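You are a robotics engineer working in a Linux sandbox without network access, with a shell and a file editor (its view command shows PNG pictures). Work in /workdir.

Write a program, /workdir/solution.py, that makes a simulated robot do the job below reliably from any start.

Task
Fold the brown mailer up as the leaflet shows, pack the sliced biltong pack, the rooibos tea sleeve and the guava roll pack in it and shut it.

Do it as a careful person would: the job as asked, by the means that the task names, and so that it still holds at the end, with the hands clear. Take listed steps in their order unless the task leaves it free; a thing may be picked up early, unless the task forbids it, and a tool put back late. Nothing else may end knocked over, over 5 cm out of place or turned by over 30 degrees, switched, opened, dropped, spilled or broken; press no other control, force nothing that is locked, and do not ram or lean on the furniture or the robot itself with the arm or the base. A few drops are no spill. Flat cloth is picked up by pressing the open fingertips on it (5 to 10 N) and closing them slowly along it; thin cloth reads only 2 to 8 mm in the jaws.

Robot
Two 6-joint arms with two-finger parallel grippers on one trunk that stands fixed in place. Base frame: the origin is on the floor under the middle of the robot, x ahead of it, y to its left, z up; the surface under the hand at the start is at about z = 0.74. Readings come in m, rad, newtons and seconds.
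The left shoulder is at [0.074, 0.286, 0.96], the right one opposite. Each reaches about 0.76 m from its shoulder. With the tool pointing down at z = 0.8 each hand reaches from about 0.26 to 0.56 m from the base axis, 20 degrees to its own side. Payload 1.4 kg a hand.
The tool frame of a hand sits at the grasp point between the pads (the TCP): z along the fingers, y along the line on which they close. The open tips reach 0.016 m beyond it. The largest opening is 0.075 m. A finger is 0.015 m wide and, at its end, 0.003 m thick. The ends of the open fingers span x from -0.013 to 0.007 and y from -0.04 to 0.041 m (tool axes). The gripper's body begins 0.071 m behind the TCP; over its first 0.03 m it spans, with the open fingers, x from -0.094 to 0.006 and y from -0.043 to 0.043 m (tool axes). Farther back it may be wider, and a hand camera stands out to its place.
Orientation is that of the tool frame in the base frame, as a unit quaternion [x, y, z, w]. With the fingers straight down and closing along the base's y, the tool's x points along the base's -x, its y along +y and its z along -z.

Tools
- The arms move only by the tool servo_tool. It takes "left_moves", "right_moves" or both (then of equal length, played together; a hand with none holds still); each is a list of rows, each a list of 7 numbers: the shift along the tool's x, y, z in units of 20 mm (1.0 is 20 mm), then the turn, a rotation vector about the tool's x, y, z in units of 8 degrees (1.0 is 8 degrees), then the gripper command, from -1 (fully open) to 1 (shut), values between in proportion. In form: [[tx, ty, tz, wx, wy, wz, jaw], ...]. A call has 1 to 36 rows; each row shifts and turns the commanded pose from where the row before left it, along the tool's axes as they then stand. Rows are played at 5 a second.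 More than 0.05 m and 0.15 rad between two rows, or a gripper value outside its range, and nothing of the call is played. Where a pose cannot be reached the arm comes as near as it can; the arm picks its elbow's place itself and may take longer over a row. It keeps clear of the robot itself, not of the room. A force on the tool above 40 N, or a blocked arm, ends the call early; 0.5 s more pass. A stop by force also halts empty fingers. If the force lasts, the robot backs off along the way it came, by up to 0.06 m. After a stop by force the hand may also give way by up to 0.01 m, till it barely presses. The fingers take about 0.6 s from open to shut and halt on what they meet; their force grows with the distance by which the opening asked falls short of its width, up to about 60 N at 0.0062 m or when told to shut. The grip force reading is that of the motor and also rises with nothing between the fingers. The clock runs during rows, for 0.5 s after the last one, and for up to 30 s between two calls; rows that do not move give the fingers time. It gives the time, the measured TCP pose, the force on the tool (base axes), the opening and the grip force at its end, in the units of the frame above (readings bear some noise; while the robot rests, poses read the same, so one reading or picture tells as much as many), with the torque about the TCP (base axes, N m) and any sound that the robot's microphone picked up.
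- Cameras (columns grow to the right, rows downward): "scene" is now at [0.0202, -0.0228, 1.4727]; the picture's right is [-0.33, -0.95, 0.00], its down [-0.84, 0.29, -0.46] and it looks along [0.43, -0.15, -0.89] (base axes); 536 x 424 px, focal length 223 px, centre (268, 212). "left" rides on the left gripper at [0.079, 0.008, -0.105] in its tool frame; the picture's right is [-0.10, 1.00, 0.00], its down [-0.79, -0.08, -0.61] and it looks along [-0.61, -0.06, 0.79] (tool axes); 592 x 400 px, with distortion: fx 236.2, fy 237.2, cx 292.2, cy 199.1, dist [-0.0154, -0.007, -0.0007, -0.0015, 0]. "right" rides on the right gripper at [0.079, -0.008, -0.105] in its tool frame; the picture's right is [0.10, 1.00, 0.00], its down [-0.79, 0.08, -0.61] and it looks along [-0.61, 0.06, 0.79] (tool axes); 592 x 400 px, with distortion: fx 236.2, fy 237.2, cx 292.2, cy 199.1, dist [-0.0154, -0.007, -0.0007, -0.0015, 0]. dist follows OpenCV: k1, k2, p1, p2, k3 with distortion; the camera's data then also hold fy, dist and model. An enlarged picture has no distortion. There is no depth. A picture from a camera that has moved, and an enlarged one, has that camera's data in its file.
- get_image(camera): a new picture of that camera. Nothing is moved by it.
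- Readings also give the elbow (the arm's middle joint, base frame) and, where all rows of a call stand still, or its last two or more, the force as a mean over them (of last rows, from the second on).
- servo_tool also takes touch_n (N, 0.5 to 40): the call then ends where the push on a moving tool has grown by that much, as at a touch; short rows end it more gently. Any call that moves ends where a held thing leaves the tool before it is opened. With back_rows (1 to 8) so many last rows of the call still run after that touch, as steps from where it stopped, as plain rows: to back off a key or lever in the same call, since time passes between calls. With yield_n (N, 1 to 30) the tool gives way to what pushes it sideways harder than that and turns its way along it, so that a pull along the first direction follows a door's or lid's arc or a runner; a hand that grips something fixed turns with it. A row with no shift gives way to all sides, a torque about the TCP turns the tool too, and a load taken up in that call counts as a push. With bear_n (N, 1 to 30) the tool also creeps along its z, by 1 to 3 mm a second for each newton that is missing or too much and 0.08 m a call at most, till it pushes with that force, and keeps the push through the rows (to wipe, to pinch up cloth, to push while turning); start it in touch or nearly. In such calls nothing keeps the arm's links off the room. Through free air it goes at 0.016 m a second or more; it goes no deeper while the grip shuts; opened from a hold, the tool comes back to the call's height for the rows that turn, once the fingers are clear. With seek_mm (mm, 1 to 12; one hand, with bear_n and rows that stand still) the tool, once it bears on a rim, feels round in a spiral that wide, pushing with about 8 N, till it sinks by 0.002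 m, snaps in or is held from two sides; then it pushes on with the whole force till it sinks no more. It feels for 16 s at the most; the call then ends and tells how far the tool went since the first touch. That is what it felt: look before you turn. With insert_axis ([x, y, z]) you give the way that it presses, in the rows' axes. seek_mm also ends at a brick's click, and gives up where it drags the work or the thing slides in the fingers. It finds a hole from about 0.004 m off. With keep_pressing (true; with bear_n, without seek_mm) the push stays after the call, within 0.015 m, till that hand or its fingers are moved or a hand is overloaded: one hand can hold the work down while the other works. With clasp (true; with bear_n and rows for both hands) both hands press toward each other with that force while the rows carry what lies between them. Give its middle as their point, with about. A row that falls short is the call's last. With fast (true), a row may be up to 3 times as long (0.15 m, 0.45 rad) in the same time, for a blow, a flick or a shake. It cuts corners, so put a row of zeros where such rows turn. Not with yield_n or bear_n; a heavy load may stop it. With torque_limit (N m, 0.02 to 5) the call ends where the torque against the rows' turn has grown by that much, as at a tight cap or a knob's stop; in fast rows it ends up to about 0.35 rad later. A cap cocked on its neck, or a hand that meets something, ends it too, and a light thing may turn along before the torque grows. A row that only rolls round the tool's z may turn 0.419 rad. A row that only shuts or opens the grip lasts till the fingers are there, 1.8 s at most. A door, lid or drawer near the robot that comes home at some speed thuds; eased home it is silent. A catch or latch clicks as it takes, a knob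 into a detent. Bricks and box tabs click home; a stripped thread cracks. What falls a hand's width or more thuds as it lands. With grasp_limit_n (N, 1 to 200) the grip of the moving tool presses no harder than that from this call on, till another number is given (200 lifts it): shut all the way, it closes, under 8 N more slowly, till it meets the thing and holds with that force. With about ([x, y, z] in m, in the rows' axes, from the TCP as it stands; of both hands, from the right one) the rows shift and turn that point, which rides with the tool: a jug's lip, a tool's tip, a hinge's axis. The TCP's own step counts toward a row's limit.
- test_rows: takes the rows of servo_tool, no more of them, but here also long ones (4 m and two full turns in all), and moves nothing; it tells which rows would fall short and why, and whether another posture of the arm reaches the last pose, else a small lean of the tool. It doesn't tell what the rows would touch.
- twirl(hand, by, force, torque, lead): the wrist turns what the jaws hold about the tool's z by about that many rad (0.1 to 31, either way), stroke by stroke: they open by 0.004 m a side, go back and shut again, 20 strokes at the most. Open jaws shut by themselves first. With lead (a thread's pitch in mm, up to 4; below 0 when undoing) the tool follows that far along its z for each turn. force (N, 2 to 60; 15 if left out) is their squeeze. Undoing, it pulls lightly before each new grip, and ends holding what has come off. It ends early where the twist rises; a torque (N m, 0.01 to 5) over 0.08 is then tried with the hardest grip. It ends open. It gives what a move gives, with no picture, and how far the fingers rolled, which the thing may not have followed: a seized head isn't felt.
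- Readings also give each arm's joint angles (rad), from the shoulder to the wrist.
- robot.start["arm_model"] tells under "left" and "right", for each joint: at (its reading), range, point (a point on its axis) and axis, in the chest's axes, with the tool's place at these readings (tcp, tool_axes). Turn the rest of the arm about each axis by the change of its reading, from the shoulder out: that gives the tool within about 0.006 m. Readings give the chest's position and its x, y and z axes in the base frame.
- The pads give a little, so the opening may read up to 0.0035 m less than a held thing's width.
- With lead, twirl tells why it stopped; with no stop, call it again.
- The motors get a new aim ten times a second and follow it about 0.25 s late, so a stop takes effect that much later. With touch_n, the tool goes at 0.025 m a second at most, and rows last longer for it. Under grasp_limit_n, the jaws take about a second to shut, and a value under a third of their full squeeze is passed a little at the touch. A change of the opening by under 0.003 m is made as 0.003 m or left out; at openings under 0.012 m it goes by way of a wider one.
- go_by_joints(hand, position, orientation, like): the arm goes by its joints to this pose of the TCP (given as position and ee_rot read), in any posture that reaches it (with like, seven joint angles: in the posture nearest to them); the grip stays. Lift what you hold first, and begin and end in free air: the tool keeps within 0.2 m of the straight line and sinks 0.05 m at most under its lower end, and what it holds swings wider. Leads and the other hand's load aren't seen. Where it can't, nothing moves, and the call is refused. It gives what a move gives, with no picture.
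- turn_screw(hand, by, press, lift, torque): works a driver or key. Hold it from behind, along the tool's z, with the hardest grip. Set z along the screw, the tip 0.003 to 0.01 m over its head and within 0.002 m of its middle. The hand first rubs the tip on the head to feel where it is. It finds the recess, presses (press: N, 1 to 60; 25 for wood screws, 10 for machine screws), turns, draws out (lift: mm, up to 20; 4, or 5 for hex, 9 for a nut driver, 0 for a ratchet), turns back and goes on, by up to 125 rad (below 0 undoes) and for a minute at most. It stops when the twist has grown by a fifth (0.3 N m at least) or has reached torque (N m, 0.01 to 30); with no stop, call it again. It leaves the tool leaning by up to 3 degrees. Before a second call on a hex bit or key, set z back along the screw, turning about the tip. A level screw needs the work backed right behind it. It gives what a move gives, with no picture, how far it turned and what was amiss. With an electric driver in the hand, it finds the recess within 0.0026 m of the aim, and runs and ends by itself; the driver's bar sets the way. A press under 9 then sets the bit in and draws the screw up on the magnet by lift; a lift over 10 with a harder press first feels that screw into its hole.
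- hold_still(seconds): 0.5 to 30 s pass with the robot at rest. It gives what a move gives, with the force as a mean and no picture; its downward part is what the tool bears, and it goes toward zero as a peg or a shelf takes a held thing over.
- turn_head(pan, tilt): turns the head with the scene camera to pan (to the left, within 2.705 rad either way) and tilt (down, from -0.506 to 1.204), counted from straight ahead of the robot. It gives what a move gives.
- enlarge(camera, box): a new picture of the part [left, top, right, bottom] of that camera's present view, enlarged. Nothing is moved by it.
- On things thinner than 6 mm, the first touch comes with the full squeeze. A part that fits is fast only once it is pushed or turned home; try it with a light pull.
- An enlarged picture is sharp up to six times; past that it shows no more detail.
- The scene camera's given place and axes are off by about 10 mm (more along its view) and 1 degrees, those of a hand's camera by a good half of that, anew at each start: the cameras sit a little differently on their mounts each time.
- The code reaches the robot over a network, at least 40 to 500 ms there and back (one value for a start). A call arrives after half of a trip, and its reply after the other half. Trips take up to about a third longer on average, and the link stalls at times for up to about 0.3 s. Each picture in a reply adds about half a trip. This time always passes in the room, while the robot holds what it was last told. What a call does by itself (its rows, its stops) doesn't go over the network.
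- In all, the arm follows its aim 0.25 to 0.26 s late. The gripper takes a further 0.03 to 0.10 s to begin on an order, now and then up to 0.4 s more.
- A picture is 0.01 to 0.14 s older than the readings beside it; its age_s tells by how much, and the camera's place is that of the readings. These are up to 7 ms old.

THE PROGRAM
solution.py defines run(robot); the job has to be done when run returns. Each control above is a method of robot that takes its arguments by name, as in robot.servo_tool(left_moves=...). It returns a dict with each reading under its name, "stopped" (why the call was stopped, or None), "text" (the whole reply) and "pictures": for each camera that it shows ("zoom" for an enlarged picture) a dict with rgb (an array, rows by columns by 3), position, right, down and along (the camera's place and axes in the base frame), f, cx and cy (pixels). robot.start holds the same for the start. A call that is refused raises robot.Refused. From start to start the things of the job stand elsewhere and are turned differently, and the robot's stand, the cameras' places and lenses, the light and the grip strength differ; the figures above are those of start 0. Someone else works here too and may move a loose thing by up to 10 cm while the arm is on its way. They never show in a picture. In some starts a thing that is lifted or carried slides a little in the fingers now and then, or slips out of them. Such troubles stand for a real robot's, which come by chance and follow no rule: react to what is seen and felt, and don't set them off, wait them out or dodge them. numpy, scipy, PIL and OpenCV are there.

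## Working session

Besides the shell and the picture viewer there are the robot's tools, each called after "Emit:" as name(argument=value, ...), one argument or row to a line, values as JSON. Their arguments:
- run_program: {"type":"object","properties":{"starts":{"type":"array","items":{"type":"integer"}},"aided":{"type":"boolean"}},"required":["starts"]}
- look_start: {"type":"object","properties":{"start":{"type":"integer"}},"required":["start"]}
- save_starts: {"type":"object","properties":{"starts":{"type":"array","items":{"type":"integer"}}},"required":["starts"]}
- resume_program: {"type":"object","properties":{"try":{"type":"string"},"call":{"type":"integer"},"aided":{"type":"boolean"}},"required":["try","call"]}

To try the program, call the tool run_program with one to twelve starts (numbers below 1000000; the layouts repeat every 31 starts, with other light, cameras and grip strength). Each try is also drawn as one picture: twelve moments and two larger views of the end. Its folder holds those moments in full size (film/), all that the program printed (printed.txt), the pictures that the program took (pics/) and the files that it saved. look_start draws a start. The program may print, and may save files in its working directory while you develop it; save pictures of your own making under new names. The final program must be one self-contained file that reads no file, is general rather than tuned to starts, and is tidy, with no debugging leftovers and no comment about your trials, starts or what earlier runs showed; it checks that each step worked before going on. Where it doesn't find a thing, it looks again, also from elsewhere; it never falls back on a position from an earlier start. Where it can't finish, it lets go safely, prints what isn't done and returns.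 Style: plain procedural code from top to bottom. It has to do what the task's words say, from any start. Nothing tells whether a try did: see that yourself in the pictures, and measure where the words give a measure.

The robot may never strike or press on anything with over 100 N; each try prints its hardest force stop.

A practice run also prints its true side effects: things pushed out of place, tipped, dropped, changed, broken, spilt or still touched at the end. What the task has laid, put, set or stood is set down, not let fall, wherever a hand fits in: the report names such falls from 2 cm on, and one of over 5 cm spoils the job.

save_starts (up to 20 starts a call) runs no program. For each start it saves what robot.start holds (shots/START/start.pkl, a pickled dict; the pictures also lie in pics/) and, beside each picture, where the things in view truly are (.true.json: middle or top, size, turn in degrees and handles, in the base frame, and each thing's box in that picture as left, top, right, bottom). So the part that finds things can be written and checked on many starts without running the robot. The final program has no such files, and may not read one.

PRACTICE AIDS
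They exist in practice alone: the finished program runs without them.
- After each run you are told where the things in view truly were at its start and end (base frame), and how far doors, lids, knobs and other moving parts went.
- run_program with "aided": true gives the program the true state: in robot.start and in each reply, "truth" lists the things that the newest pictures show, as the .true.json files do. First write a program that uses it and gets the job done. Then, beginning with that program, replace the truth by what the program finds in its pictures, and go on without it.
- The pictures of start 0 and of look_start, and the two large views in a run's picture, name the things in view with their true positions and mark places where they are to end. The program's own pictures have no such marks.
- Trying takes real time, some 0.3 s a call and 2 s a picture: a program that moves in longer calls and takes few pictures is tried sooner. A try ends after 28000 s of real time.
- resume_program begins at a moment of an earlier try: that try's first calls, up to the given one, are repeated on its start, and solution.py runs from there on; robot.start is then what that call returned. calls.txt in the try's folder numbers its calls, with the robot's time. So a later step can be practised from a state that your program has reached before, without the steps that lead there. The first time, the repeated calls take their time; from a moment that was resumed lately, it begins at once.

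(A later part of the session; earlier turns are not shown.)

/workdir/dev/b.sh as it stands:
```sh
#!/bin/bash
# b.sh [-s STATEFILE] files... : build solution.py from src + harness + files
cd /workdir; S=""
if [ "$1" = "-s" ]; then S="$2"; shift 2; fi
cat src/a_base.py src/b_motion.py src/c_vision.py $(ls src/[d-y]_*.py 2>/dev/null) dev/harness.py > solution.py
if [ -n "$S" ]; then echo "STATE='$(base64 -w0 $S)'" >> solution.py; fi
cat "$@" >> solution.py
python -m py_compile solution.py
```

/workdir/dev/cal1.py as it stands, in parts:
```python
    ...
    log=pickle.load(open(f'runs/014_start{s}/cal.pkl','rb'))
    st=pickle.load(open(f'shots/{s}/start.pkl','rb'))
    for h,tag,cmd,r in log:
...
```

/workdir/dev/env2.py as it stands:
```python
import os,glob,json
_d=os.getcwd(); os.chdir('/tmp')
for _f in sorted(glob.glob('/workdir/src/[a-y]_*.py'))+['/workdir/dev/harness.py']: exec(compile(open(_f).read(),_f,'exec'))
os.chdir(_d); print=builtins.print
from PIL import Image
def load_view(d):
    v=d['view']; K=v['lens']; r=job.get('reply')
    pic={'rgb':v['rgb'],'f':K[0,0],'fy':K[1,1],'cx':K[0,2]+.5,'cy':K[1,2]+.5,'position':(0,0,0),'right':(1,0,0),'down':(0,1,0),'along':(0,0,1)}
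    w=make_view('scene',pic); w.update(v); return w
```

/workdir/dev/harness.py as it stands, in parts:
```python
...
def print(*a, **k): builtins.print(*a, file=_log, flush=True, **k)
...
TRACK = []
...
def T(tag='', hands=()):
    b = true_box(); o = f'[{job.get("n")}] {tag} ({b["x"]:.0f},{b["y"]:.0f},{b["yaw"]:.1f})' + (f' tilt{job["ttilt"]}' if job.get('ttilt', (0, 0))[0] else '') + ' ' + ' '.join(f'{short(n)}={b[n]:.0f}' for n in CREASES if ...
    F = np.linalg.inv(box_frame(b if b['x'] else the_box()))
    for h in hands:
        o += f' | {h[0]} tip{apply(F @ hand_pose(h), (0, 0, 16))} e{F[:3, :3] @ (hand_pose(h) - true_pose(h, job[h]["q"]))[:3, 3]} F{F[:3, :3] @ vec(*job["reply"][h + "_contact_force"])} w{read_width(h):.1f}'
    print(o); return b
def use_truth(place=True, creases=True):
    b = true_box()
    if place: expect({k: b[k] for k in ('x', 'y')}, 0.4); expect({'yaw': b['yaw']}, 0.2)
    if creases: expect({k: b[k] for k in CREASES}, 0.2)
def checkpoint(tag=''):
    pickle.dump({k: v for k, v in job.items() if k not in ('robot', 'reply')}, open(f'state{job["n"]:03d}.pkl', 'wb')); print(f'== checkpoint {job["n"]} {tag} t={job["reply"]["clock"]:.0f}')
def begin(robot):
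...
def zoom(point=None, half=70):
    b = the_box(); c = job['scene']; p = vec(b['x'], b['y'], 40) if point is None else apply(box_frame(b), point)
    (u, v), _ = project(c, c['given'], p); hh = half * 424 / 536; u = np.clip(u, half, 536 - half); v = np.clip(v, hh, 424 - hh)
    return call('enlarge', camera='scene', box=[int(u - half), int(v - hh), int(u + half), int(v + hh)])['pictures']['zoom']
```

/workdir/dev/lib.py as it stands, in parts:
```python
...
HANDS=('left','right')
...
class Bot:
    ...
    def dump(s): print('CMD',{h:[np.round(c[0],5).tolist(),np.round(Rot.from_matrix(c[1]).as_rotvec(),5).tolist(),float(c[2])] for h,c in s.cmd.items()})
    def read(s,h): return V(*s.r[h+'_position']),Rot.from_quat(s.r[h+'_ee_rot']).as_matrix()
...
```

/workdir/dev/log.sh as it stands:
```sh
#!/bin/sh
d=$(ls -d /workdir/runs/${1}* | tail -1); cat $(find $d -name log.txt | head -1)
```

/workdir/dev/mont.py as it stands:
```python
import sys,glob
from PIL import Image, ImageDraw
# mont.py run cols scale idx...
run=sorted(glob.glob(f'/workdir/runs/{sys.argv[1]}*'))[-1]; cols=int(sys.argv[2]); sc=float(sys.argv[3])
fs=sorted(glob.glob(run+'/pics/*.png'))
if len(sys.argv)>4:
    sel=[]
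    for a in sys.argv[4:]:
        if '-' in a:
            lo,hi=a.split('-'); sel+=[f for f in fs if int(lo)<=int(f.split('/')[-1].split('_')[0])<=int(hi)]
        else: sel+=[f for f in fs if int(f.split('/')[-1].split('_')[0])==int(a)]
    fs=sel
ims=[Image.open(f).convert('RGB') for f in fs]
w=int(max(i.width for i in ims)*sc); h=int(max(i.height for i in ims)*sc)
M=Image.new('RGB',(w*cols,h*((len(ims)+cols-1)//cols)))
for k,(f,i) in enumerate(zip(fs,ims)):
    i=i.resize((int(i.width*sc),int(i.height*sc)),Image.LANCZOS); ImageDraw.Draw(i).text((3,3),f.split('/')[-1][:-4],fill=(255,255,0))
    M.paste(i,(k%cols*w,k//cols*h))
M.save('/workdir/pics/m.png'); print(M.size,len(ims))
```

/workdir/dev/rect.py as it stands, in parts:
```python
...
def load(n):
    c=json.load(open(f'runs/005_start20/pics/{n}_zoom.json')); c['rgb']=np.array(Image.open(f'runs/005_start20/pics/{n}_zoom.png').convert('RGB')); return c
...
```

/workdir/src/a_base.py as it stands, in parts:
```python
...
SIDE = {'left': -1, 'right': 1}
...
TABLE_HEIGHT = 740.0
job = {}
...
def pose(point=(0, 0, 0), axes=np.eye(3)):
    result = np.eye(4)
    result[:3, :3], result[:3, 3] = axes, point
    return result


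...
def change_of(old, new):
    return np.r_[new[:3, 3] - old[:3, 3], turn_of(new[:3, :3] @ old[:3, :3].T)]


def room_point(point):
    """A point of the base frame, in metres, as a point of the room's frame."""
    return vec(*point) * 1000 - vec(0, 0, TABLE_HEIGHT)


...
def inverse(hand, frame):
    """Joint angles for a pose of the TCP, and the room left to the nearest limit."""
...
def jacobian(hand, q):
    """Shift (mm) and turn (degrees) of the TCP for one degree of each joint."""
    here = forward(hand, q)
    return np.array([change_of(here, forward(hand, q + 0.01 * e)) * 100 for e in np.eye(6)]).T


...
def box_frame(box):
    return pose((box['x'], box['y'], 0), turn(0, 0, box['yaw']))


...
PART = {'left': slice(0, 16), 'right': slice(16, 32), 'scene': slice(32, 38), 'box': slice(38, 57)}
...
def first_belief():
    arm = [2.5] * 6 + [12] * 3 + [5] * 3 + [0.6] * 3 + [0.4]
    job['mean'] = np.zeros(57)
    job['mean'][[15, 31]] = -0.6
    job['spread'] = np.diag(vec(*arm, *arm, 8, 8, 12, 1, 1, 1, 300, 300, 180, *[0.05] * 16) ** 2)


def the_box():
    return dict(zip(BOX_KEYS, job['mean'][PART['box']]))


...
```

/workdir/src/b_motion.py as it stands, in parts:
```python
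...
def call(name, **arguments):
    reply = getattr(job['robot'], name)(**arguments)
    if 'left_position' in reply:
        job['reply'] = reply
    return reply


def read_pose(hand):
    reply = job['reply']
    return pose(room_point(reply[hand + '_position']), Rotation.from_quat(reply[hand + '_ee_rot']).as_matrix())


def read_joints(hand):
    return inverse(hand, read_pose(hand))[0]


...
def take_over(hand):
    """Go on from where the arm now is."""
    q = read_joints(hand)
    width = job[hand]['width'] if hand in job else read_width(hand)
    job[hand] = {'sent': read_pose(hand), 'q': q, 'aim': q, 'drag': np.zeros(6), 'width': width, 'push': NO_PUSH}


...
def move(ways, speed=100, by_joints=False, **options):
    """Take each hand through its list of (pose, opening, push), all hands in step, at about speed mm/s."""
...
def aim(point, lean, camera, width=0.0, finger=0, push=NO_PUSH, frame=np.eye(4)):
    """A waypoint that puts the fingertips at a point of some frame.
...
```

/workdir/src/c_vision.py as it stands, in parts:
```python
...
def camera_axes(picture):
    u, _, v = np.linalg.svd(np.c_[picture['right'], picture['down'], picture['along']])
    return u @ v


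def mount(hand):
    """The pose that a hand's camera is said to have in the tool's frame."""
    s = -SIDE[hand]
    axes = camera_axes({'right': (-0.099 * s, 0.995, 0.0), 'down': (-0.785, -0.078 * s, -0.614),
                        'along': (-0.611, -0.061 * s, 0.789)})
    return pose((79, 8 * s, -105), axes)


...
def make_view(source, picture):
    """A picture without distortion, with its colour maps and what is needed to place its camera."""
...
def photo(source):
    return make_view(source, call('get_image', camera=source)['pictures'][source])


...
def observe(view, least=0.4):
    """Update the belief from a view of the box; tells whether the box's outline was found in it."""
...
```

```bash
cd /workdir; cat > /tmp/a.py <<'EOF'
exec(open('/workdir/dev/env2.py').read())
np.set_printoptions(precision=2)
first_belief()
for h in HANDS:
    for s in range(31):
        st=pickle.load(open(f'shots/{s}/start.pkl','rb')); job['reply']=st; p=st['pictures'][h]
        M=np.linalg.inv(read_pose(h))@pose(room_point(p['position']),camera_axes(p)); q=read_joints(h); c=change_of(mount(h),M)
        if abs(c[:3]).max()>1.5 or s<2: print(h,s,c,q,np.degrees(st[h+'_joint angles']))
    A=np.array([room_point(pickle.load(open(f'shots/{s}/start.pkl','rb'))[h+'_position']) for s in range(31)]); print(A.min(0),A.max(0))
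EOF
python /tmp/a.py
```

```text
left 0 [ 0.13 -0.47  0.74  0.04  0.17 -0.13] [-44.54  17.85  90.05  71.54  -0.41  44.32] [44.52 17.88  0.   90.01 71.51 89.61 44.29]
left 1 [-0.08 -0.34  0.29  0.1   0.28 -0.15] [-21.93  21.43  85.39  72.95  -0.28  21.7 ] [21.89 21.49  0.   85.43 72.99 89.73 21.72]
left 20 [-1.39 -0.38  3.23 -0.09  0.19 -0.04] [-41.1   11.29  83.33  84.77  -0.53  40.99] [41.08 11.29  0.   83.31 84.8  89.5  41.02]
[251.2 -20.7 209.2] [358.3 407.  278.6]
right 0 [ 2.32  0.16 -0.31 -0.01  0.09  0.1 ] [ 4.48 -1.74 98.26 83.34  0.33 -4.25] [ 4.41 -1.72  0.   98.2  83.42 89.61  4.3 ]
right 1 [ 1.69 -0.08 -0.19  0.08  0.32  0.07] [ 21.61  21.21  85.45  72.77   0.51 -21.5 ] [21.6  21.31  0.   85.31 72.88 89.5  21.43]
right 2 [-0.58  1.55 -0.01 -0.08  0.31  0.05] [ 29.74  13.19  90.26  76.22   0.34 -29.51] [29.68 13.18  0.   90.18 76.2  89.73 29.62]
right 3 [-1.51  0.64 -0.02  0.14  0.11  0.03] [ 2.81 14.93 93.79 71.14  0.45 -2.82] [ 2.92 14.9   0.   93.79 71.1  89.61  2.81]
right 6 [-1.83 -0.38 -0.3   0.07  0.1  -0.  ] [-42.81  23.7   81.7   74.05  -0.59  42.59] [-42.8   23.72   0.    81.82  74.03  90.58 -42.63]
right 8 [ 0.88  1.84 -0.27 -0.06  0.16  0.11] [ 10.19   5.61  89.5   84.58   0.41 -10.19] [10.2   5.61  0.   89.38 84.63 89.5  10.2 ]
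right 9 [-1.69 -0.73 -0.28  0.04  0.13  0.02] [-52.77   1.94  97.01  80.55  -0.67  52.66] [-52.83   1.89   0.    97.    80.62  90.58 -52.71]
right 10 [ 0.26  1.63 -0.06  0.04  0.2   0.1 ] [-42.81  23.76  81.47  74.22  -0.27  42.58] [-42.8   23.78   0.    81.42  74.31  90.3  -42.51]
right 13 [ 2.19 -0.2   0.02  0.01  0.16  0.04] [ -1.93   5.53 105.22  69.03   0.35   2.62] [ -2.01   5.61   0.   105.2   68.98  89.61  -2.69]
right 14 [-1.09 -1.64 -0.36 -0.02  0.17  0.18] [ 42.23  13.    87.24  79.41  -0.47 -41.89] [42.23 13.01  0.   87.32 79.41 90.41 41.88]
right 15 [ 1.85 -0.33 -0.62 -0.12  0.21  0.05] [ -7.82   6.47 104.18  68.94  -0.41   8.4 ] [ -7.91   6.59   0.   104.11  69.1   90.3   -8.48]
right 16 [1.62 0.77 0.06 0.02 0.05 0.1 ] [ 32.07  17.21  90.76  71.63   0.43 -31.84] [32.03 17.19  0.   90.81 71.62 89.61 31.8 ]
right 20 [-0.14  2.15  0.   -0.04  0.15  0.1 ] [ 12.05   7.8  102.53  69.11   0.46 -12.06] [ 12.09   7.79   0.   102.5   68.98  89.5   12.09]
right 22 [1.51 2.25 0.14 0.1  0.   0.23] [ 13.87  10.15  89.24  81.41   0.55 -13.64] [13.92 10.08  0.   89.32 81.42 89.5  13.81]
right 23 [ 0.16  0.31  2.23 -0.    0.08  0.02] [-11.53  15.48  93.21  70.91   0.32  12.1 ] [-11.52  15.53   0.    93.22  70.87  89.73 -12.09]
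right 25 [-0.15  1.75 -0.05 -0.01  0.19  0.11] [-24.77   9.02 101.2   69.41   0.3   24.65] [-24.81   9.     0.   101.18  69.39  89.73 -24.69]
right 26 [ 1.57  1.35 -0.36 -0.04  0.23  0.04] [ 13.63   9.72 100.3   69.52   0.48 -13.63] [ 13.58   9.8    0.   100.21  69.61  89.5   13.58]
right 27 [ 1.67 -0.35 -0.27  0.12  0.28  0.06] [ 26.79   8.26  91.25  79.92   0.36 -26.8 ] [26.81  8.31  0.   91.21 79.98 89.61 26.81]
right 28 [-1.81  0.7  -0.14  0.06  0.13  0.19] [ 15.04  11.74  97.9   69.88   0.46 -14.93] [15.13 11.8   0.   97.92 69.9  89.5  15.01]
right 30 [ 0.23  1.88 -0.36  0.05  0.12 -0.01] [-12.35  12.44  96.86  70.34  -0.04  12.92] [-12.32  12.49   0.    96.77  70.42  90.13 -13.01]
[ 185.3 -609.8  211.2] [360.3 -77.7 287.6]
```

```bash
cd /workdir; cat > src/d_setup.py <<'EOF'


# ---------------------------------------------------------------- getting ready

def own_side(hand, x, y, z, lean_x=0, lean_in=0, camera=180, width=0):
    """A waypoint in the room, given as for the left hand and mirrored for the right one."""
    s = -SIDE[hand]
    return aim((x, s * y, z), (lean_x, -s * lean_in), s * camera, width)


def wake_up():
    """Send both arms to a known pose beside the work and turn the head to the table."""
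    for hand in HANDS:
        frame = own_side(hand, 330, 330, 190)[0]
        call('go_by_joints', hand=hand, position=((frame[:3, 3] + (0, 0, TABLE_HEIGHT)) / 1000).tolist(),
             orientation=Rotation.from_matrix(frame[:3, :3]).as_quat().tolist(),
             like=job['reply'][hand + '_joint angles'])
        take_over(hand)
        q = inverse(hand, frame)[0]
        job[hand].update(sent=frame, q=q, aim=q)
    call('turn_head', pan=0.0, tilt=1.1)


def calibrate():
    """Look at the flat blank from many postures to learn where the hands truly are."""
    views = []
    for posture in ((330, 140, 120, 0, 0, 180), (400, 120, 90, 0, 25, 90), (450, 130, 100, 25, 15, 130),
                    (330, 100, 70, 0, 45, 180), (430, 150, 90, -10, 10, 60), (390, 110, 60, 35, 15, 170)):
        move({hand: [own_side(hand, *posture)] for hand in HANDS}, 250, by_joints=True)
        for hand in HANDS:
            views.append(photo(hand))
            observe(views[-1])
    return views
EOF
cat > dev/e9.py <<'EOF'
def run(robot):
    begin(robot); wake_up(); T('woke',HANDS); print(job['reply']['text'][-300:])
    job['scene']=photo('scene'); use_truth(); observe(make_view('scene',zoom((0,60,0),110)))
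    calibrate()
    for h in HANDS: print(h,job['mean'][PART[h]],np.sqrt(np.diag(job['spread']))[PART[h]])
    checkpoint('calibrated')
    B=box_frame(the_box())
    move({h:[own_side(h,330,300,100)] for h in HANDS},250,by_joints=True); T('park',HANDS)
    for h in HANDS:
        s=SIDE[h]
        for (x,y),lean,cam in (((60,0),(0,0),-90),((140,0),(-30,0),-90),((50,-100),(-20,20),0),((60,180),(-20,10),-60)):
            def at(z,push=0): return aim((s*x,y,z),(s*lean[0],lean[1]),cam if s>0 else 180-cam,push=(0,0,-push),frame=B)
            move({h:[at(50)]},250,by_joints=True); T('above',[h])
            move({h:[at(10)]},100); T(' near',[h])
            move({h:[at(3,4)]},60); T('  4N',[h])
            move({h:[at(3,10)]},60); T('  10N',[h])
            move({h:[at(3),at(50)]},100)
        move({h:[own_side(h,330,300,100)]},250,by_joints=True)
    pickle.dump(TRACK,open('track.pkl','wb'))
EOF
dev/b.sh dev/e9.py
```

```text
(no output)
```

Emit:
run_program(
  starts=[29,21],
  aided=true,
)

```text
start 29: the program ran to its end; ended at 86 s after 66 calls; force stops 0; side effects: none; picture: runs/019_start29/film.png
truly, at the start (base frame, m): brown mailer middle [0.405, -0.014, 0.741], turned -89.0 degrees; sliced biltong pack middle [0.619, 0.365, 0.748], turned -82.0 degrees; brown mailer inside top [0.409, -0.014, 0.743], turned -89.0 degrees; rooibos tea sleeve middle [0.627, -0.298, 0.749], turned 152.0 degrees; guava roll pack middle [0.371, -0.407, 0.748], turned -63.0 degrees; brown mailer left front ear middle [0.306, 0.111, 0.741], turned to -0.0 degrees (shut 90.0, open 0.0); brown mailer left outer wall middle [0.402, 0.126, 0.741], turned to 0.0 degrees (shut 90.0, open 0.0); brown mailer left wall top middle [0.401, 0.165, 0.741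], turned to 0.0 degrees (shut 90.0, open 0.0); brown mailer right front ear middle [0.312, -0.144, 0.741], turned to -0.0 degrees (shut 90.0, open 0.0); brown mailer front wall middle [0.308, -0.017, 0.741], turned to 0.0 degrees (shut 90.0, open 0.0); brown mailer left inner wall middle [0.4, 0.205, 0.741], turned to 0.0 degrees (shut 90.0, open 0.0); brown mailer right outer wall middle [0.409, -0.154, 0.741], turned to -0.0 degrees (shut 90.0, open 0.0); brown mailer right wall top middle [0.41, -0.194, 0.741], turned to 0.0 degrees (shut 90.0, open 0.0); brown mailer left back ear middle [0.499, 0.116, 0.741], turned to 0.0 degrees (shut 90.0, open 0.0); brown mailer right inner wall middle [0.411, -0.233, 0.741], turned to 0.0 degrees (shut 90.0, open 0.0); brown mailer back wall middle [0.504, -0.012, 0.741], turned to -0.0 degrees (shut 90.0, open 0.0)
truly, at the end (base frame, m): brown mailer middle [0.403, -0.011, 0.741], turned -90.0 degrees; sliced biltong pack middle [0.619, 0.365, 0.748], turned -82.0 degrees; brown mailer inside top [0.407, -0.011, 0.743], turned -90.0 degrees; rooibos tea sleeve middle [0.627, -0.298, 0.749], turned 152.0 degrees; guava roll pack middle [0.371, -0.407, 0.748], turned -63.0 degrees; brown mailer left inner wall middle [0.401, 0.208, 0.742], turned to -0.0 degrees (shut 90.0, open 0.0); brown mailer right front ear middle [0.307, -0.14, 0.742], turned to 0.0 degrees (shut 90.0, open 0.0); brown mailer left wall top middle [0.401, 0.169, 0.742], turned to 0.2 degrees (shut 90.0, open 0.0); brown mailer right inner wall middle [0.404, -0.23, 0.742], turned to -0.0 degrees (shut 90.0, open 0.0); brown mailer right wall top middle [0.404, -0.191, 0.742], turned to 0.2 degrees (shut 90.0, open 0.0); brown mailer left outer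 wall middle [0.402, 0.129, 0.742], turned to 0.0 degrees (shut 90.0, open 0.0); brown mailer left front ear middle [0.305, 0.116, 0.742], turned to 0.0 degrees (shut 90.0, open 0.0); brown mailer right outer wall middle [0.404, -0.151, 0.741], turned to -0.0 degrees (shut 90.0, open 0.0); brown mailer left back ear middle [0.498, 0.117, 0.742], turned to 0.1 degrees (shut 90.0, open 0.0); brown mailer front wall middle [0.305, -0.012, 0.742], turned to 0.0 degrees (shut 90.0, open 0.0); brown mailer right back ear middle [0.5, -0.138, 0.742], turned to 0.1 degrees (shut 90.0, open 0.0)
truly, parts that move: brown mailer left front ear turns from 90 (shut) to 0 (open) degrees: -0 at the start, -0 to -0 on the way, 0 at the end; brown mailer left outer wall turns from 90 (shut) to 0 (open) degrees: 0 at the start, 0 to 0 on the way, 0 at the end; brown mailer left wall top turns from 90 (shut) to 0 (open) degrees: 0 at the start, 0 to 0.2 on the way, 0.2 at the end; brown mailer right front ear turns from 90 (shut) to 0 (open) degrees: -0 at the start, -0 to -0 on the way, 0 at the end; brown mailer front wall turns from 90 (shut) to 0 (open) degrees: 0 at the start, 0 to 0.1 on the way, 0 at the end; brown mailer left inner wall turns from 90 (shut) to 0 (open) degrees: 0 at the start, 0 to 0 on the way, -0 at the end; brown mailer right outer wall turns from 90 (shut) to 0 (open) degrees: -0 at the start, -0 to -0 on the way, -0 at the end; brown mailer right wall top turns from 90 (shut) to 0 (open) degrees: 0 at the start, 0 to 0.2 on the way, 0.2 at the end

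start 21: the program ran to its end; ended at 83 s after 66 calls; force stops 0; side effects: none; picture: runs/019_start21/film.png
truly, at the start (base frame, m): brown mailer middle [0.354, -0.049, 0.741], turned -76.0 degrees; sliced biltong pack middle [0.349, 0.402, 0.748], turned 150.0 degrees; brown mailer inside top [0.358, -0.048, 0.743], turned -76.0 degrees; rooibos tea sleeve middle [0.243, -0.285, 0.749], turned -177.0 degrees; guava roll pack middle [0.477, -0.331, 0.748], turned 67.0 degrees; brown mailer left front ear middle [0.23, 0.052, 0.741], turned to -0.0 degrees (shut 90.0, open 0.0); brown mailer left outer wall middle [0.321, 0.087, 0.741], turned to 0.0 degrees (shut 90.0, open 0.0); brown mailer left wall top middle [0.311, 0.125, 0.741], turned to 0.0 degrees (shut 90.0, open 0.0); brown mailer right front ear middle [0.291, -0.196, 0.741], turned to -0.0 degrees (shut 90.0, open 0.0); brown mailer front wall middle [0.259, -0.073, 0.741], turned to 0.0 degrees (shut 90.0, open 0.0); brown mailer left inner wall middle [0.302, 0.163, 0.741], turned to 0.0 degrees (shut 90.0, open 0.0); brown mailer right outer wall middle [0.388, -0.185, 0.741], turned to -0.0 degrees (shut 90.0, open 0.0); brown mailer left back ear middle [0.418, 0.098, 0.741], turned to 0.0 degrees (shut 90.0, open 0.0); brown mailer right wall top middle [0.397, -0.224, 0.741], turned to 0.0 degrees (shut 90.0, open 0.0); brown mailer right inner wall middle [0.407, -0.262, 0.741], turned to 0.0 degrees (shut 90.0, open 0.0); brown mailer back wall middle [0.45, -0.026, 0.741], turned to -0.0 degrees (shut 90.0, open 0.0)
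truly, at the end (base frame, m): brown mailer middle [0.357, -0.048, 0.742], turned -76.0 degrees; sliced biltong pack middle [0.349, 0.402, 0.748], turned 150.0 degrees; brown mailer inside top [0.361, -0.047, 0.743], turned -76.0 degrees; rooibos tea sleeve middle [0.243, -0.285, 0.749], turned -177.0 degrees; guava roll pack middle [0.477, -0.331, 0.748], turned 67.0 degrees; brown mailer right inner wall middle [0.409, -0.261, 0.742], turned to -0.0 degrees (shut 90.0, open 0.0); brown mailer right wall top middle [0.4, -0.223, 0.742], turned to 0.1 degrees (shut 90.0, open 0.0); brown mailer right front ear middle [0.293, -0.196, 0.742], turned to 0.0 degrees (shut 90.0, open 0.0); brown mailer right outer wall middle [0.39, -0.184, 0.742], turned to -0.0 degrees (shut 90.0, open 0.0); brown mailer left inner wall middle [0.304, 0.164, 0.742], turned to -0.0 degrees (shut 90.0, open 0.0); brown mailer left wall top middle [0.314, 0.126, 0.742], turned to 0.3 degrees (shut 90.0, open 0.0); brown mailer right back ear middle [0.481, -0.149, 0.742], turned to 0.1 degrees (shut 90.0, open 0.0); brown mailer left outer wall middle [0.323, 0.087, 0.742], turned to -0.0 degrees (shut 90.0, open 0.0); brown mailer left back ear middle [0.42, 0.099, 0.742], turned to 0.0 degrees (shut 90.0, open 0.0); brown mailer front wall middle [0.262, -0.072, 0.742], turned to -0.0 degrees (shut 90.0, open 0.0); brown mailer left lid wing middle [0.517, 0.114, 0.742], turned to 0.1 degrees (shut 90.0, open 0.0)
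truly, parts that move: brown mailer left front ear turns from 90 (shut) to 0 (open) degrees: -0 at the start, -0 to -0 on the way, 0 at the end; brown mailer left outer wall turns from 90 (shut) to 0 (open) degrees: 0 at the start, 0 to 0 on the way, -0 at the end; brown mailer left wall top turns from 90 (shut) to 0 (open) degrees: 0 at the start, 0 to 0.3 on the way, 0.3 at the end; brown mailer right front ear turns from 90 (shut) to 0 (open) degrees: -0 at the start, -0 to -0 on the way, 0 at the end; brown mailer front wall turns from 90 (shut) to 0 (open) degrees: 0 at the start, 0 to 0.1 on the way, -0 at the end; brown mailer left inner wall turns from 90 (shut) to 0 (open) degrees: 0 at the start, 0 to 0 on the way, -0 at the end; brown mailer right outer wall turns from 90 (shut) to 0 (open) degrees: -0 at the start, -0 to -0 on the way, -0 at the end; brown mailer left back ear turns from 90 (shut) to 0 (open) degrees: 0 at the start, 0 to 0 on the way, 0 at the end
```

```bash
cd /workdir; dev/log.sh 019_start29; dev/log.sh 019_start21 | head -22
```

```text
[3] woke (405,-14,-88.6)  | l tip[-344.3  -62.   187.6] e[-0.6  2.9 -0.8] F[0.3 2.6 0.3] w74.9 | r tip[311.4 -80.2 191.6] e[-0.7  0.6  3.2] F[-1.  -0.1  1. ] w74.9
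, 0.01, 0.01]
right_width: 0.0749
right_gripper_force: 0.2
right_joint angles: [-0.091, 0.164, 0.0, 1.768, 1.199, 1.574, -0.089]
right_elbow: [0.1229, -0.3058, 1.22]
chest position: [-0.0, 0.0001, 0.9601]
chest axes: [[1.0, 0.0, 0.0], [0.0, 1.0, 0.0], [0.0, 0.0, 1.0]]
head pan, tilt: [-0.002, 1.098]
  obs[5] s ok 1357/1678 cam[ 6.9 -0.4  0.9  0.6  0.4 -0.6] box[-0.  0.  0.] 
  obs[7] l ok 919/1386 cam[13.9  8.6 -6.7 -2.1  2.1 -1.2] box[-0. -0.  0.] 
  obs[8] r ok 1153/1653 cam[ -9.9   1.  -11.3   3.   -7.3  -0.4] box[-0. -0.  0.] 
  obs[10] l ok 948/1381 cam[ -9.6 -12.9   5.4  -0.1  -1.2   0.1] box[ 0.  0. -0.] 
  obs[11] r ok 796/895 cam[ 1.1 13.3  3.9 -0.7 -1.3 -0. ] box[ 0. -0.  0.] 
  obs[13] l ok 747/1052 cam[ 0.7  2.3  0.2  0.5 -0.2  0.4] box[-0. -0. -0.] 
  obs[14] r ok 819/1103 cam[-2.3 -1.3  0.1  0.4 -0.  -0.4] box[ 0. -0. -0.] 
  obs[16] l ok 1111/1557 cam[ 1.6 -1.2  3.4 -0.   0.5 -0.1] box[-0. -0. -0.] 
  obs[17] r ok 997/1180 cam[-6.4  0.5  3.4  0.1  0.7  0.4] box[ 0.  0. -0.] 
  obs[19] l ok 1028/1319 cam[ 0.1  1.7 -0.2 -0.2 -0.3  0.3] box[ 0.  0. -0.] 
  obs[20] r ok 893/1181 cam[-1.3  0.4 -0.9  0.1 -0.3 -0. ] box[ 0. -0.  0.] 
  obs[22] l ok 715/1128 cam[-0.8  1.   0.2  0.1 -0.1 -0.1] box[-0. -0. -0.] 
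  obs[23] r ok 745/1088 cam[-0.6 -0.6  0.9  0.3 -0.2 -0.3] box[0. 0. 0.] 
left [  1.1  -0.4   1.1  -0.1  -2.9  -2.1   0.5   4.3  -2.1 -11.4   0.5   7.3  -0.3   0.3   0.1  -0.5] [0.3 0.6 0.7 0.4 0.2 0.6 1.  1.1 1.2 0.6 1.3 1.1 0.1 0.2 0.6 0.2]
right [-0.3 -0.7  0.9 -8.9 -0.8 -0.2 -5.9 18.9  7.1 -7.  -5.7  0.3  0.2  0.7  0.2 -0.6] [0.3 0.6 0.7 0.5 0.2 0.6 1.  1.2 1.1 0.7 1.3 1.1 0.2 0.2 0.6 0.2]
== checkpoint 23 calibrated t=21
[24] park (405,-14,-88.6)  | l tip[-315.8  -67.   100.4] e[-0.1  0.5  0.4] F[-0.7 -3.5 -0.4] w0.0 | r tip[283.4 -84.3 100.9] e[-0.6 -2.2  0.9] F[-0.4 -1.4 -1. ] w0.0
[25] above (405,-14,-88.6)  | l tip[-57.5  -1.6  52.3] e[ 2.4 -1.5  2.3] F[ 0.3  0.9 -0.5] w0.0
[26]  near (405,-14,-88.6)  | l tip[-58.3  -2.8   9.5] e[ 1.6 -2.6 -0.5] F[0.1 0.4 0.5] w0.0
[27]   4N (405,-14,-88.6)  | l tip[-61.   -3.8   2.1] e[-0.9 -3.6 -0.9] F[-2.5 -1.7  5.5] w0.0
[28]   10N (405,-14,-88.6)  | l tip[-60.2  -4.5   1.3] e[-0.  -4.3 -1.7] F[ 0.1  0.9 12. ] w0.0
[30] above (405,-14,-88.6)  | l tip[-140.9   -1.    51. ] e[-0.9 -0.9  1. ] F[ 0.6  2.  -0.1] w0.0
[31]  near (405,-14,-88.7)  | l tip[-141.3   -3.1    7.3] e[-1.3 -2.8 -2.7] F[ 0.3 -0.3  0.5] w0.0
[32]   4N (405,-14,-88.7)  | l tip[-142.9   -4.6    1.7] e[-2.8 -4.2 -1.2] F[0.6 0.1 5.6] w0.0
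[33]   10N (405,-14,-88.7)  | l tip[-143.6   -4.8    0.4] e[-3.4 -4.4 -2.4] F[-1.5 -0.9 12.5] w0.0
[35] above (405,-14,-88.6)  | l tip[-50.9 -97.   51. ] e[-1.   3.1  1.1] F[ 1.9  0.9 -0.7] w0.0
[36]  near (405,-14,-88.6)  | l tip[ -53.6 -100.5    8. ] e[-3.5 -0.4 -1.9] F[-0.4 -0.4  0.9] w0.0
[37]   4N (405,-14,-88.6)  | l tip[ -53.7 -101.9    5. ] e[-3.7 -1.7  2. ] F[-3.1 -3.3 13.7] w0.0
[38]   10N (405,-14,-88.6)  | l tip[ -53.9 -103.1    3.9] e[-3.8 -2.9  1. ] F[-3.4 -3.8 20.4] w0.0
  IK [40] left -7.6 [-22.6  74.6  26.3  61.1 -11.5  -2.7]
[40] above (406,-15,-88.6)  | l tip[-70.9 167.   49.6] e[-4.1  1.8  2. ] F[-2.  -0.8 -0.2] w0.0
  IK [41] left -5.2 [-22.6  78.9  26.3  56.7 -11.5  -2.7]
[41]  near (406,-15,-88.0)  | l tip[-67.2 173.9   8.3] e[-4.   3.6 -0.9] F[ 0.6  1.6 -0.8] w0.0
  IK [42] left -4.9 [-22.6  79.7  26.3  55.9 -11.5  -2.7]
[42]   4N (406,-15,-88.0)  | l tip[-68.  172.1   4. ] e[-4.9  1.4  1.7] F[-2.7 -4.8  6.5] w0.0
  IK [43] left -4.9 [-22.6  79.7  26.3  55.9 -11.5  -2.7]
[43]   10N (406,-15,-88.0)  | l tip[-67.8 171.5   2. ] e[-4.6  0.8 -0.3] F[-1.4 -3.4 12.5] w0.0
  IK [44] left -7.6 [-22.6  74.6  26.3  61.1 -11.5  -2.7]
[46] above (406,-15,-88.5)  | r tip[56.1 -1.  54.3] e[-2.7  0.1  4.3] F[ 2.5 -4.7  1.4] w0.0
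[47]  near (406,-15,-88.5)  | r tip[55.6 -4.6 10.2] e[-3.3 -3.4  0.2] F[ 0.2 -0.1  1.4] w0.0
[48]   4N (406,-15,-88.5)  | r tip[58.4 -4.2  2.9] e[-0.7 -3.  -0.1] F[-0.1  0.4  6. ] w0.0
[49]   10N (406,-15,-88.5)  | r tip[58.3 -4.7  3.2] e[-0.9 -3.5  0.2] F[ 0.7 -0.  12.1] w0.0
[51] above (406,-15,-88.5)  | r tip[141.1  -0.9  47.5] e[ 2.   0.2 -2.5] F[-0.4  3.3  0.1] w0.0
[52]  near (406,-15,-88.5)  | r tip[141.9  -3.3   7.7] e[ 2.9 -2.  -2.3] F[-0.1 -1.2  1.4] w0.0
[53]   4N (406,-15,-88.5)  | r tip[142.9  -4.8   3.7] e[ 3.7 -3.4  0.8] F[ 1.  -2.2  7.9] w0.0
[54]   10N (406,-15,-88.5)  | r tip[144.3  -5.3   3.7] e[ 5.1 -4.   0.8] F[ 1.5  0.2 13.2] w0.0
[56] above (406,-15,-88.5)  | r tip[  47.8 -100.9   50.8] e[-1.   0.1  0.8] F[-1.6  0.2 -1.3] w0.0
[57]  near (406,-15,-88.5)  | r tip[  51.4 -104.1    8.2] e[ 2.4 -2.9 -1.7] F[-0.2  0.5  0.8] w0.0
[58]   4N (407,-15,-88.6)  | r tip[  51.9 -106.5    4.1] e[ 2.7 -4.4  1.2] F[ 2.9 -2.5 11.6] w0.0
[59]   10N (407,-15,-88.6)  | r tip[  54.1 -105.6    3.9] e[ 4.9 -3.6  1. ] F[ 3.8 -6.2 20.6] w0.0
  IK [61] right -25.5 [18.3 76.  26.3 70.6 17.  11.1]
[61] above (408,-14,-88.6)  | r tip[ 79.8 122.   35.1] e[ 5.  -6.2 -7.6] F[-1.6  6.  -1.2] w0.0
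  IK [62] right -23.3 [18.3 80.1 26.3 66.5 17.  11.1]
  ![62] stopped in row 2 (right hand): the arm was blocked; the commanded pose is now the measured one ['stops so far: 1', 'stopped in row 2 (right hand): the arm was blocked; the commanded pose is now the measured one']
[62]  near (408,-14,-88.6)  | r tip[ 81.9 116.2 -20.3] e[0. 0. 0.] F[-0.8  4.1 -1.7] w0.0
  IK [63] right -23.1 [18.3 80.8 26.3 65.8 17.  11.1]
  ![63] stopped in row 3 (right hand): the arm was blocked; the commanded pose is now the measured one ['stops so far: 2', 'stopped in row 3 (right hand): the arm was blocked; the commanded pose is now the measured one']
[63]   4N (408,-14,-88.6)  | r tip[ 76.3 136.7   5.5] e[0. 0. 0.] F[ 0.2 -0.6  0.7] w0.0
  IK [64] right -23.1 [18.3 80.8 26.3 65.8 17.  11.1]
  ![64] None ['stops so far: 2']
[64]   10N (408,-14,-89.0)  | r tip[ 82.8 128.6 -27.6] e[  9.6  -4.6 -27.6] F[ 0.4 -0.7  2.7] w0.0
  IK [65] right -25.5 [18.3 76.  26.3 70.6 17.  11.1]
  ![65] None ['stops so far: 2']
  ![66] stopped in row 7 (right hand): the arm was blocked; the commanded pose is now the measured one ['stops so far: 3', 'stopped in row 7 (right hand): the arm was blocked; the commanded pose is now the measured one']
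[3] woke (354,-49,-76.1)  | l tip[-371.4   72.7  187.3] e[-0.1  3.5 -1.1] F[0.5 2.4 0.5] w75.0 | r tip[264.9 -87.5 191. ] e[-0.5  1.3  2.6] F[-0.2 -0.   0.9] w75.0
02, 0.01, -0.02]
right_width: 0.075
right_gripper_force: 0.3
right_joint angles: [-0.093, 0.171, 0.0, 1.765, 1.201, 1.573, -0.089]
right_elbow: [0.125, -0.3061, 1.22]
chest position: [-0.0001, -0.0001, 0.96]
chest axes: [[1.0, 0.0, 0.0], [0.0, 1.0, 0.0], [0.0, 0.0, 1.0]]
head pan, tilt: [0.0, 1.098]
  obs[5] s ok 1461/1763 cam[ 11.9  11.8 -21.2  -0.3  -0.1   0.9] box[-0. -0.  0.] 
  obs[7] l ok 696/1013 cam[-0.5 -9.3 -7.4  0.9 -1.4  0.6] box[-0.  0. -0.] 
  obs[8] r ok 1017/1270 cam[ 2.3 -2.1 -1.  -2.   0.9  4.5] box[ 0. -0. -0.] 
  obs[10] l ok 1389/2151 cam[-7.8  0.7  1.8  0.7  0.5 -0. ] box[ 0. -0. -0.] 
  obs[11] r ok 1205/1451 cam[-2.4 -3.   2.9 -1.2 -1.7 -0.1] box[-0.  0.  0.] 
  obs[13] l ok 829/1426 cam[ 1.7  1.1 -0.1  0.1  0.1  0. ] box[-0. -0. -0.] 
  obs[14] r ok 823/1042 cam[-0.6 -1.5  0.2 -0.2 -0.1 -0.3] box[-0.  0.  0.] 
  obs[16] l ok 734/1247 cam[-0.8 -0.4  1.7 -0.3  0.1 -0.1] box[-0. -0. -0.] 
  obs[17] r ok 783/904 cam[2.4 0.8 0.9 0.3 0.2 0.2] box[-0.  0.  0.] 
  obs[19] l ok 1192/1966 cam[ 1.   1.5  1.5  0.  -0.3  0.3] box[-0.  0. -0.] 
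  obs[20] r ok 1055/1188 cam[ 0.3 -0.9  0.5 -0.  -0.4 -0.1] box[ 0. -0.  0.] 
  obs[22] l ok 751/918 cam[-0.3  0.2 -0.7  0.3  0.1  0. ] box[-0. -0. -0.] 
  obs[23] r ok 784/958 cam[-0.1 -0.6 -0.4 -0.2 -0.2  0. ] box[-0.  0.  0.] 
```

```bash
cd /workdir; cat > /tmp/a.py <<'EOF'
exec(open('/workdir/dev/env2.py').read())
np.set_printoptions(precision=2)
for s in (29,21):
  tr=pickle.load(open(f'runs/019_start{s}/track.pkl','rb'))
  for h in HANDS:
    X=[];Y=[];E=[];Dg=[]
    for n,hh,q,aim_,drag,sent,push,qr,F,M in tr:
        if hh!=h or n>60 or inverse(h,sent)[1]<8: continue
        J=jacobian(h,qr); tau=-(np.degrees(J[:3].T@np.array(F)/1000)+J[3:].T@np.array(M))
        X.append(np.radians(inverse(h,sent)[0]-qr)); Y.append(tau)
        if not push.any(): E.append(q-qr); Dg.append(drag)
    X=np.array(X);Y=np.array(Y);E=np.array(E);Dg=np.array(Dg)
    fit=[np.linalg.lstsq(np.c_[X[:,j],np.ones(len(X))],Y[:,j],rcond=None)[0] for j in range(6)]
    print(s,h,'kp',np.array([f[0] for f in fit]),'bias',np.array([f[1] for f in fit]),'res',np.array([(Y[:,j]-X[:,j]*fit[j][0]-fit[j][1]).std() for j in range(6)]))
    print('    err*drag',(E*Dg).mean(0),'mean',E.mean(0),'sd',E.std(0))
    if s==29 and h=='left': print(np.c_[np.degrees(X),Y][6:22])
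EOF
python /tmp/a.py
```

```text
29 left kp [-5.48 63.48 53.94 -3.25 12.19  9.4 ] bias [-0.05  0.14 -0.11 -0.06 -0.04  0.01] res [0.19 0.8  0.59 0.44 0.11 0.06]
    err*drag [ 0.03 -0.15 -0.11 -0.03 -0.05 -0.1 ] mean [-0.08 -0.04  0.04 -0.15  0.1  -0.01] sd [0.26 0.26 0.51 0.44 0.27 0.25]
[[ 0.12  0.19  0.12 -0.37 -0.32 -0.23 -0.2  -0.42 -1.29 -0.79 -0.1  -0.  ]
 [ 0.01  0.85 -0.24 -0.14 -0.04  0.28 -0.08 -0.09  0.17  0.22 -0.03  0.04]
 [-0.02  0.67  0.66 -0.61 -0.    0.08 -0.05  0.27  0.23  0.07 -0.02  0.02]
 [ 0.08  1.79  1.22 -1.29  0.57  0.12 -0.37  1.68  0.06 -0.86 -0.05  0.14]
 [ 0.23  3.46  2.01 -1.46  1.19  0.14 -0.22  5.07  2.59 -0.21  0.17 -0.  ]
 [-0.03 -0.46 -1.24  0.6  -0.21 -0.25 -0.13 -0.53 -0.31  0.02 -0.09  0.02]
 [ 0.17 -0.43  0.36 -0.49 -0.65 -0.47 -0.15  0.25  0.71  0.42 -0.04 -0.06]
 [ 0.06  0.56  0.18 -0.19 -0.28 -0.16  0.13  0.08 -0.05 -0.1   0.06 -0.06]
 [ 0.1   2.    0.51 -0.8   2.03 -0.56  0.17  1.98  1.01 -0.03  0.55 -0.16]
 [ 0.15  3.4   1.23 -0.86  4.61 -1.27 -0.38  4.08  1.59 -0.43  0.95 -0.21]
 [ 0.02 -0.91 -0.16  0.14 -0.19  0.17  0.04 -0.59 -0.44 -0.08 -0.12  0.04]
 [-0.84 -0.83  1.14 -0.94  0.74 -0.33  0.18  0.07  0.65  0.4   0.12 -0.02]
 [-0.49  0.7   0.3  -0.44  0.58 -0.   -0.02  0.2  -0.04 -0.05 -0.01 -0.05]
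 [-0.43  2.64  0.9  -1.03 -1.13  0.81  0.23  3.5   0.91 -0.06 -0.47  0.15]
 [-0.21  3.88  1.8   0.5  -2.77  1.09  0.3   5.56  2.08  0.31 -0.7   0.24]
 [-0.24 -0.52 -0.15 -0.05 -0.2  -0.17 -0.3  -0.71 -0.71 -0.25 -0.04 -0.03]]
29 right kp [29.68 61.05 43.76 18.7  10.72  7.53] bias [ 0.03 -0.03  0.13 -0.08 -0.02 -0.01] res [0.26 0.77 0.67 0.52 0.16 0.07]
    err*drag [-0.15 -0.1  -0.21 -0.18 -0.2  -0.07] mean [-0.08  0.08 -0.17 -0.04  0.01  0.05] sd [0.2  0.23 0.39 0.47 0.34 0.16]
21 left kp [ 3.89 16.7  40.64 -8.45  9.25  3.26] bias [-0.05  0.1  -0.17 -0.11  0.03  0.01] res [0.25 1.31 0.79 0.47 0.25 0.08]
    err*drag [ 0.08 -0.22 -0.26  0.06 -0.16 -0.26] mean [ 0.27  0.89  0.04  0.2   0.21 -0.36] sd [0.32 1.61 0.53 0.32 0.97 0.61]
21 right kp [17.98 52.42 58.8   8.88  7.67  6.23] bias [ 0.05 -0.02 -0.02 -0.01 -0.01  0.  ] res [0.19 0.7  0.61 0.42 0.16 0.07]
    err*drag [-0.02 -0.08 -0.24  0.06 -0.08  0.04] mean [-0.01  0.06 -0.06 -0.09  0.03  0.07] sd [0.2  0.45 0.38 0.26 0.37 0.18]
```

```bash
cd /workdir; python dev/mont.py 006_start20 3 0.9 8 11 17; cat runs/006_start20/printed.txt | grep TOOL; cat runs/006_start20/pics/008_zoom.json | head -c 700
```

```text
(1446, 381) 3
TOOL [0.3019, -0.0262, 1.1255] [0.23, 0.668, -0.666, 0.239]
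TOOL [0.3023, -0.0306, 1.1188] [0.636, 0.313, -0.314, 0.631]
TOOL [0.3022, -0.03, 1.1176] [0.636, 0.313, -0.312, 0.633]
{"position": [0.024, -0.0001, 1.4727], "right": [-0.0014, -1.0, 0.0], "down": [-0.891, 0.0013, -0.454], "along": [0.454, -0.0007, -0.891], "f": 822.1, "cx": 364.2, "cy": 374.1, "age_s": 0.042}
```

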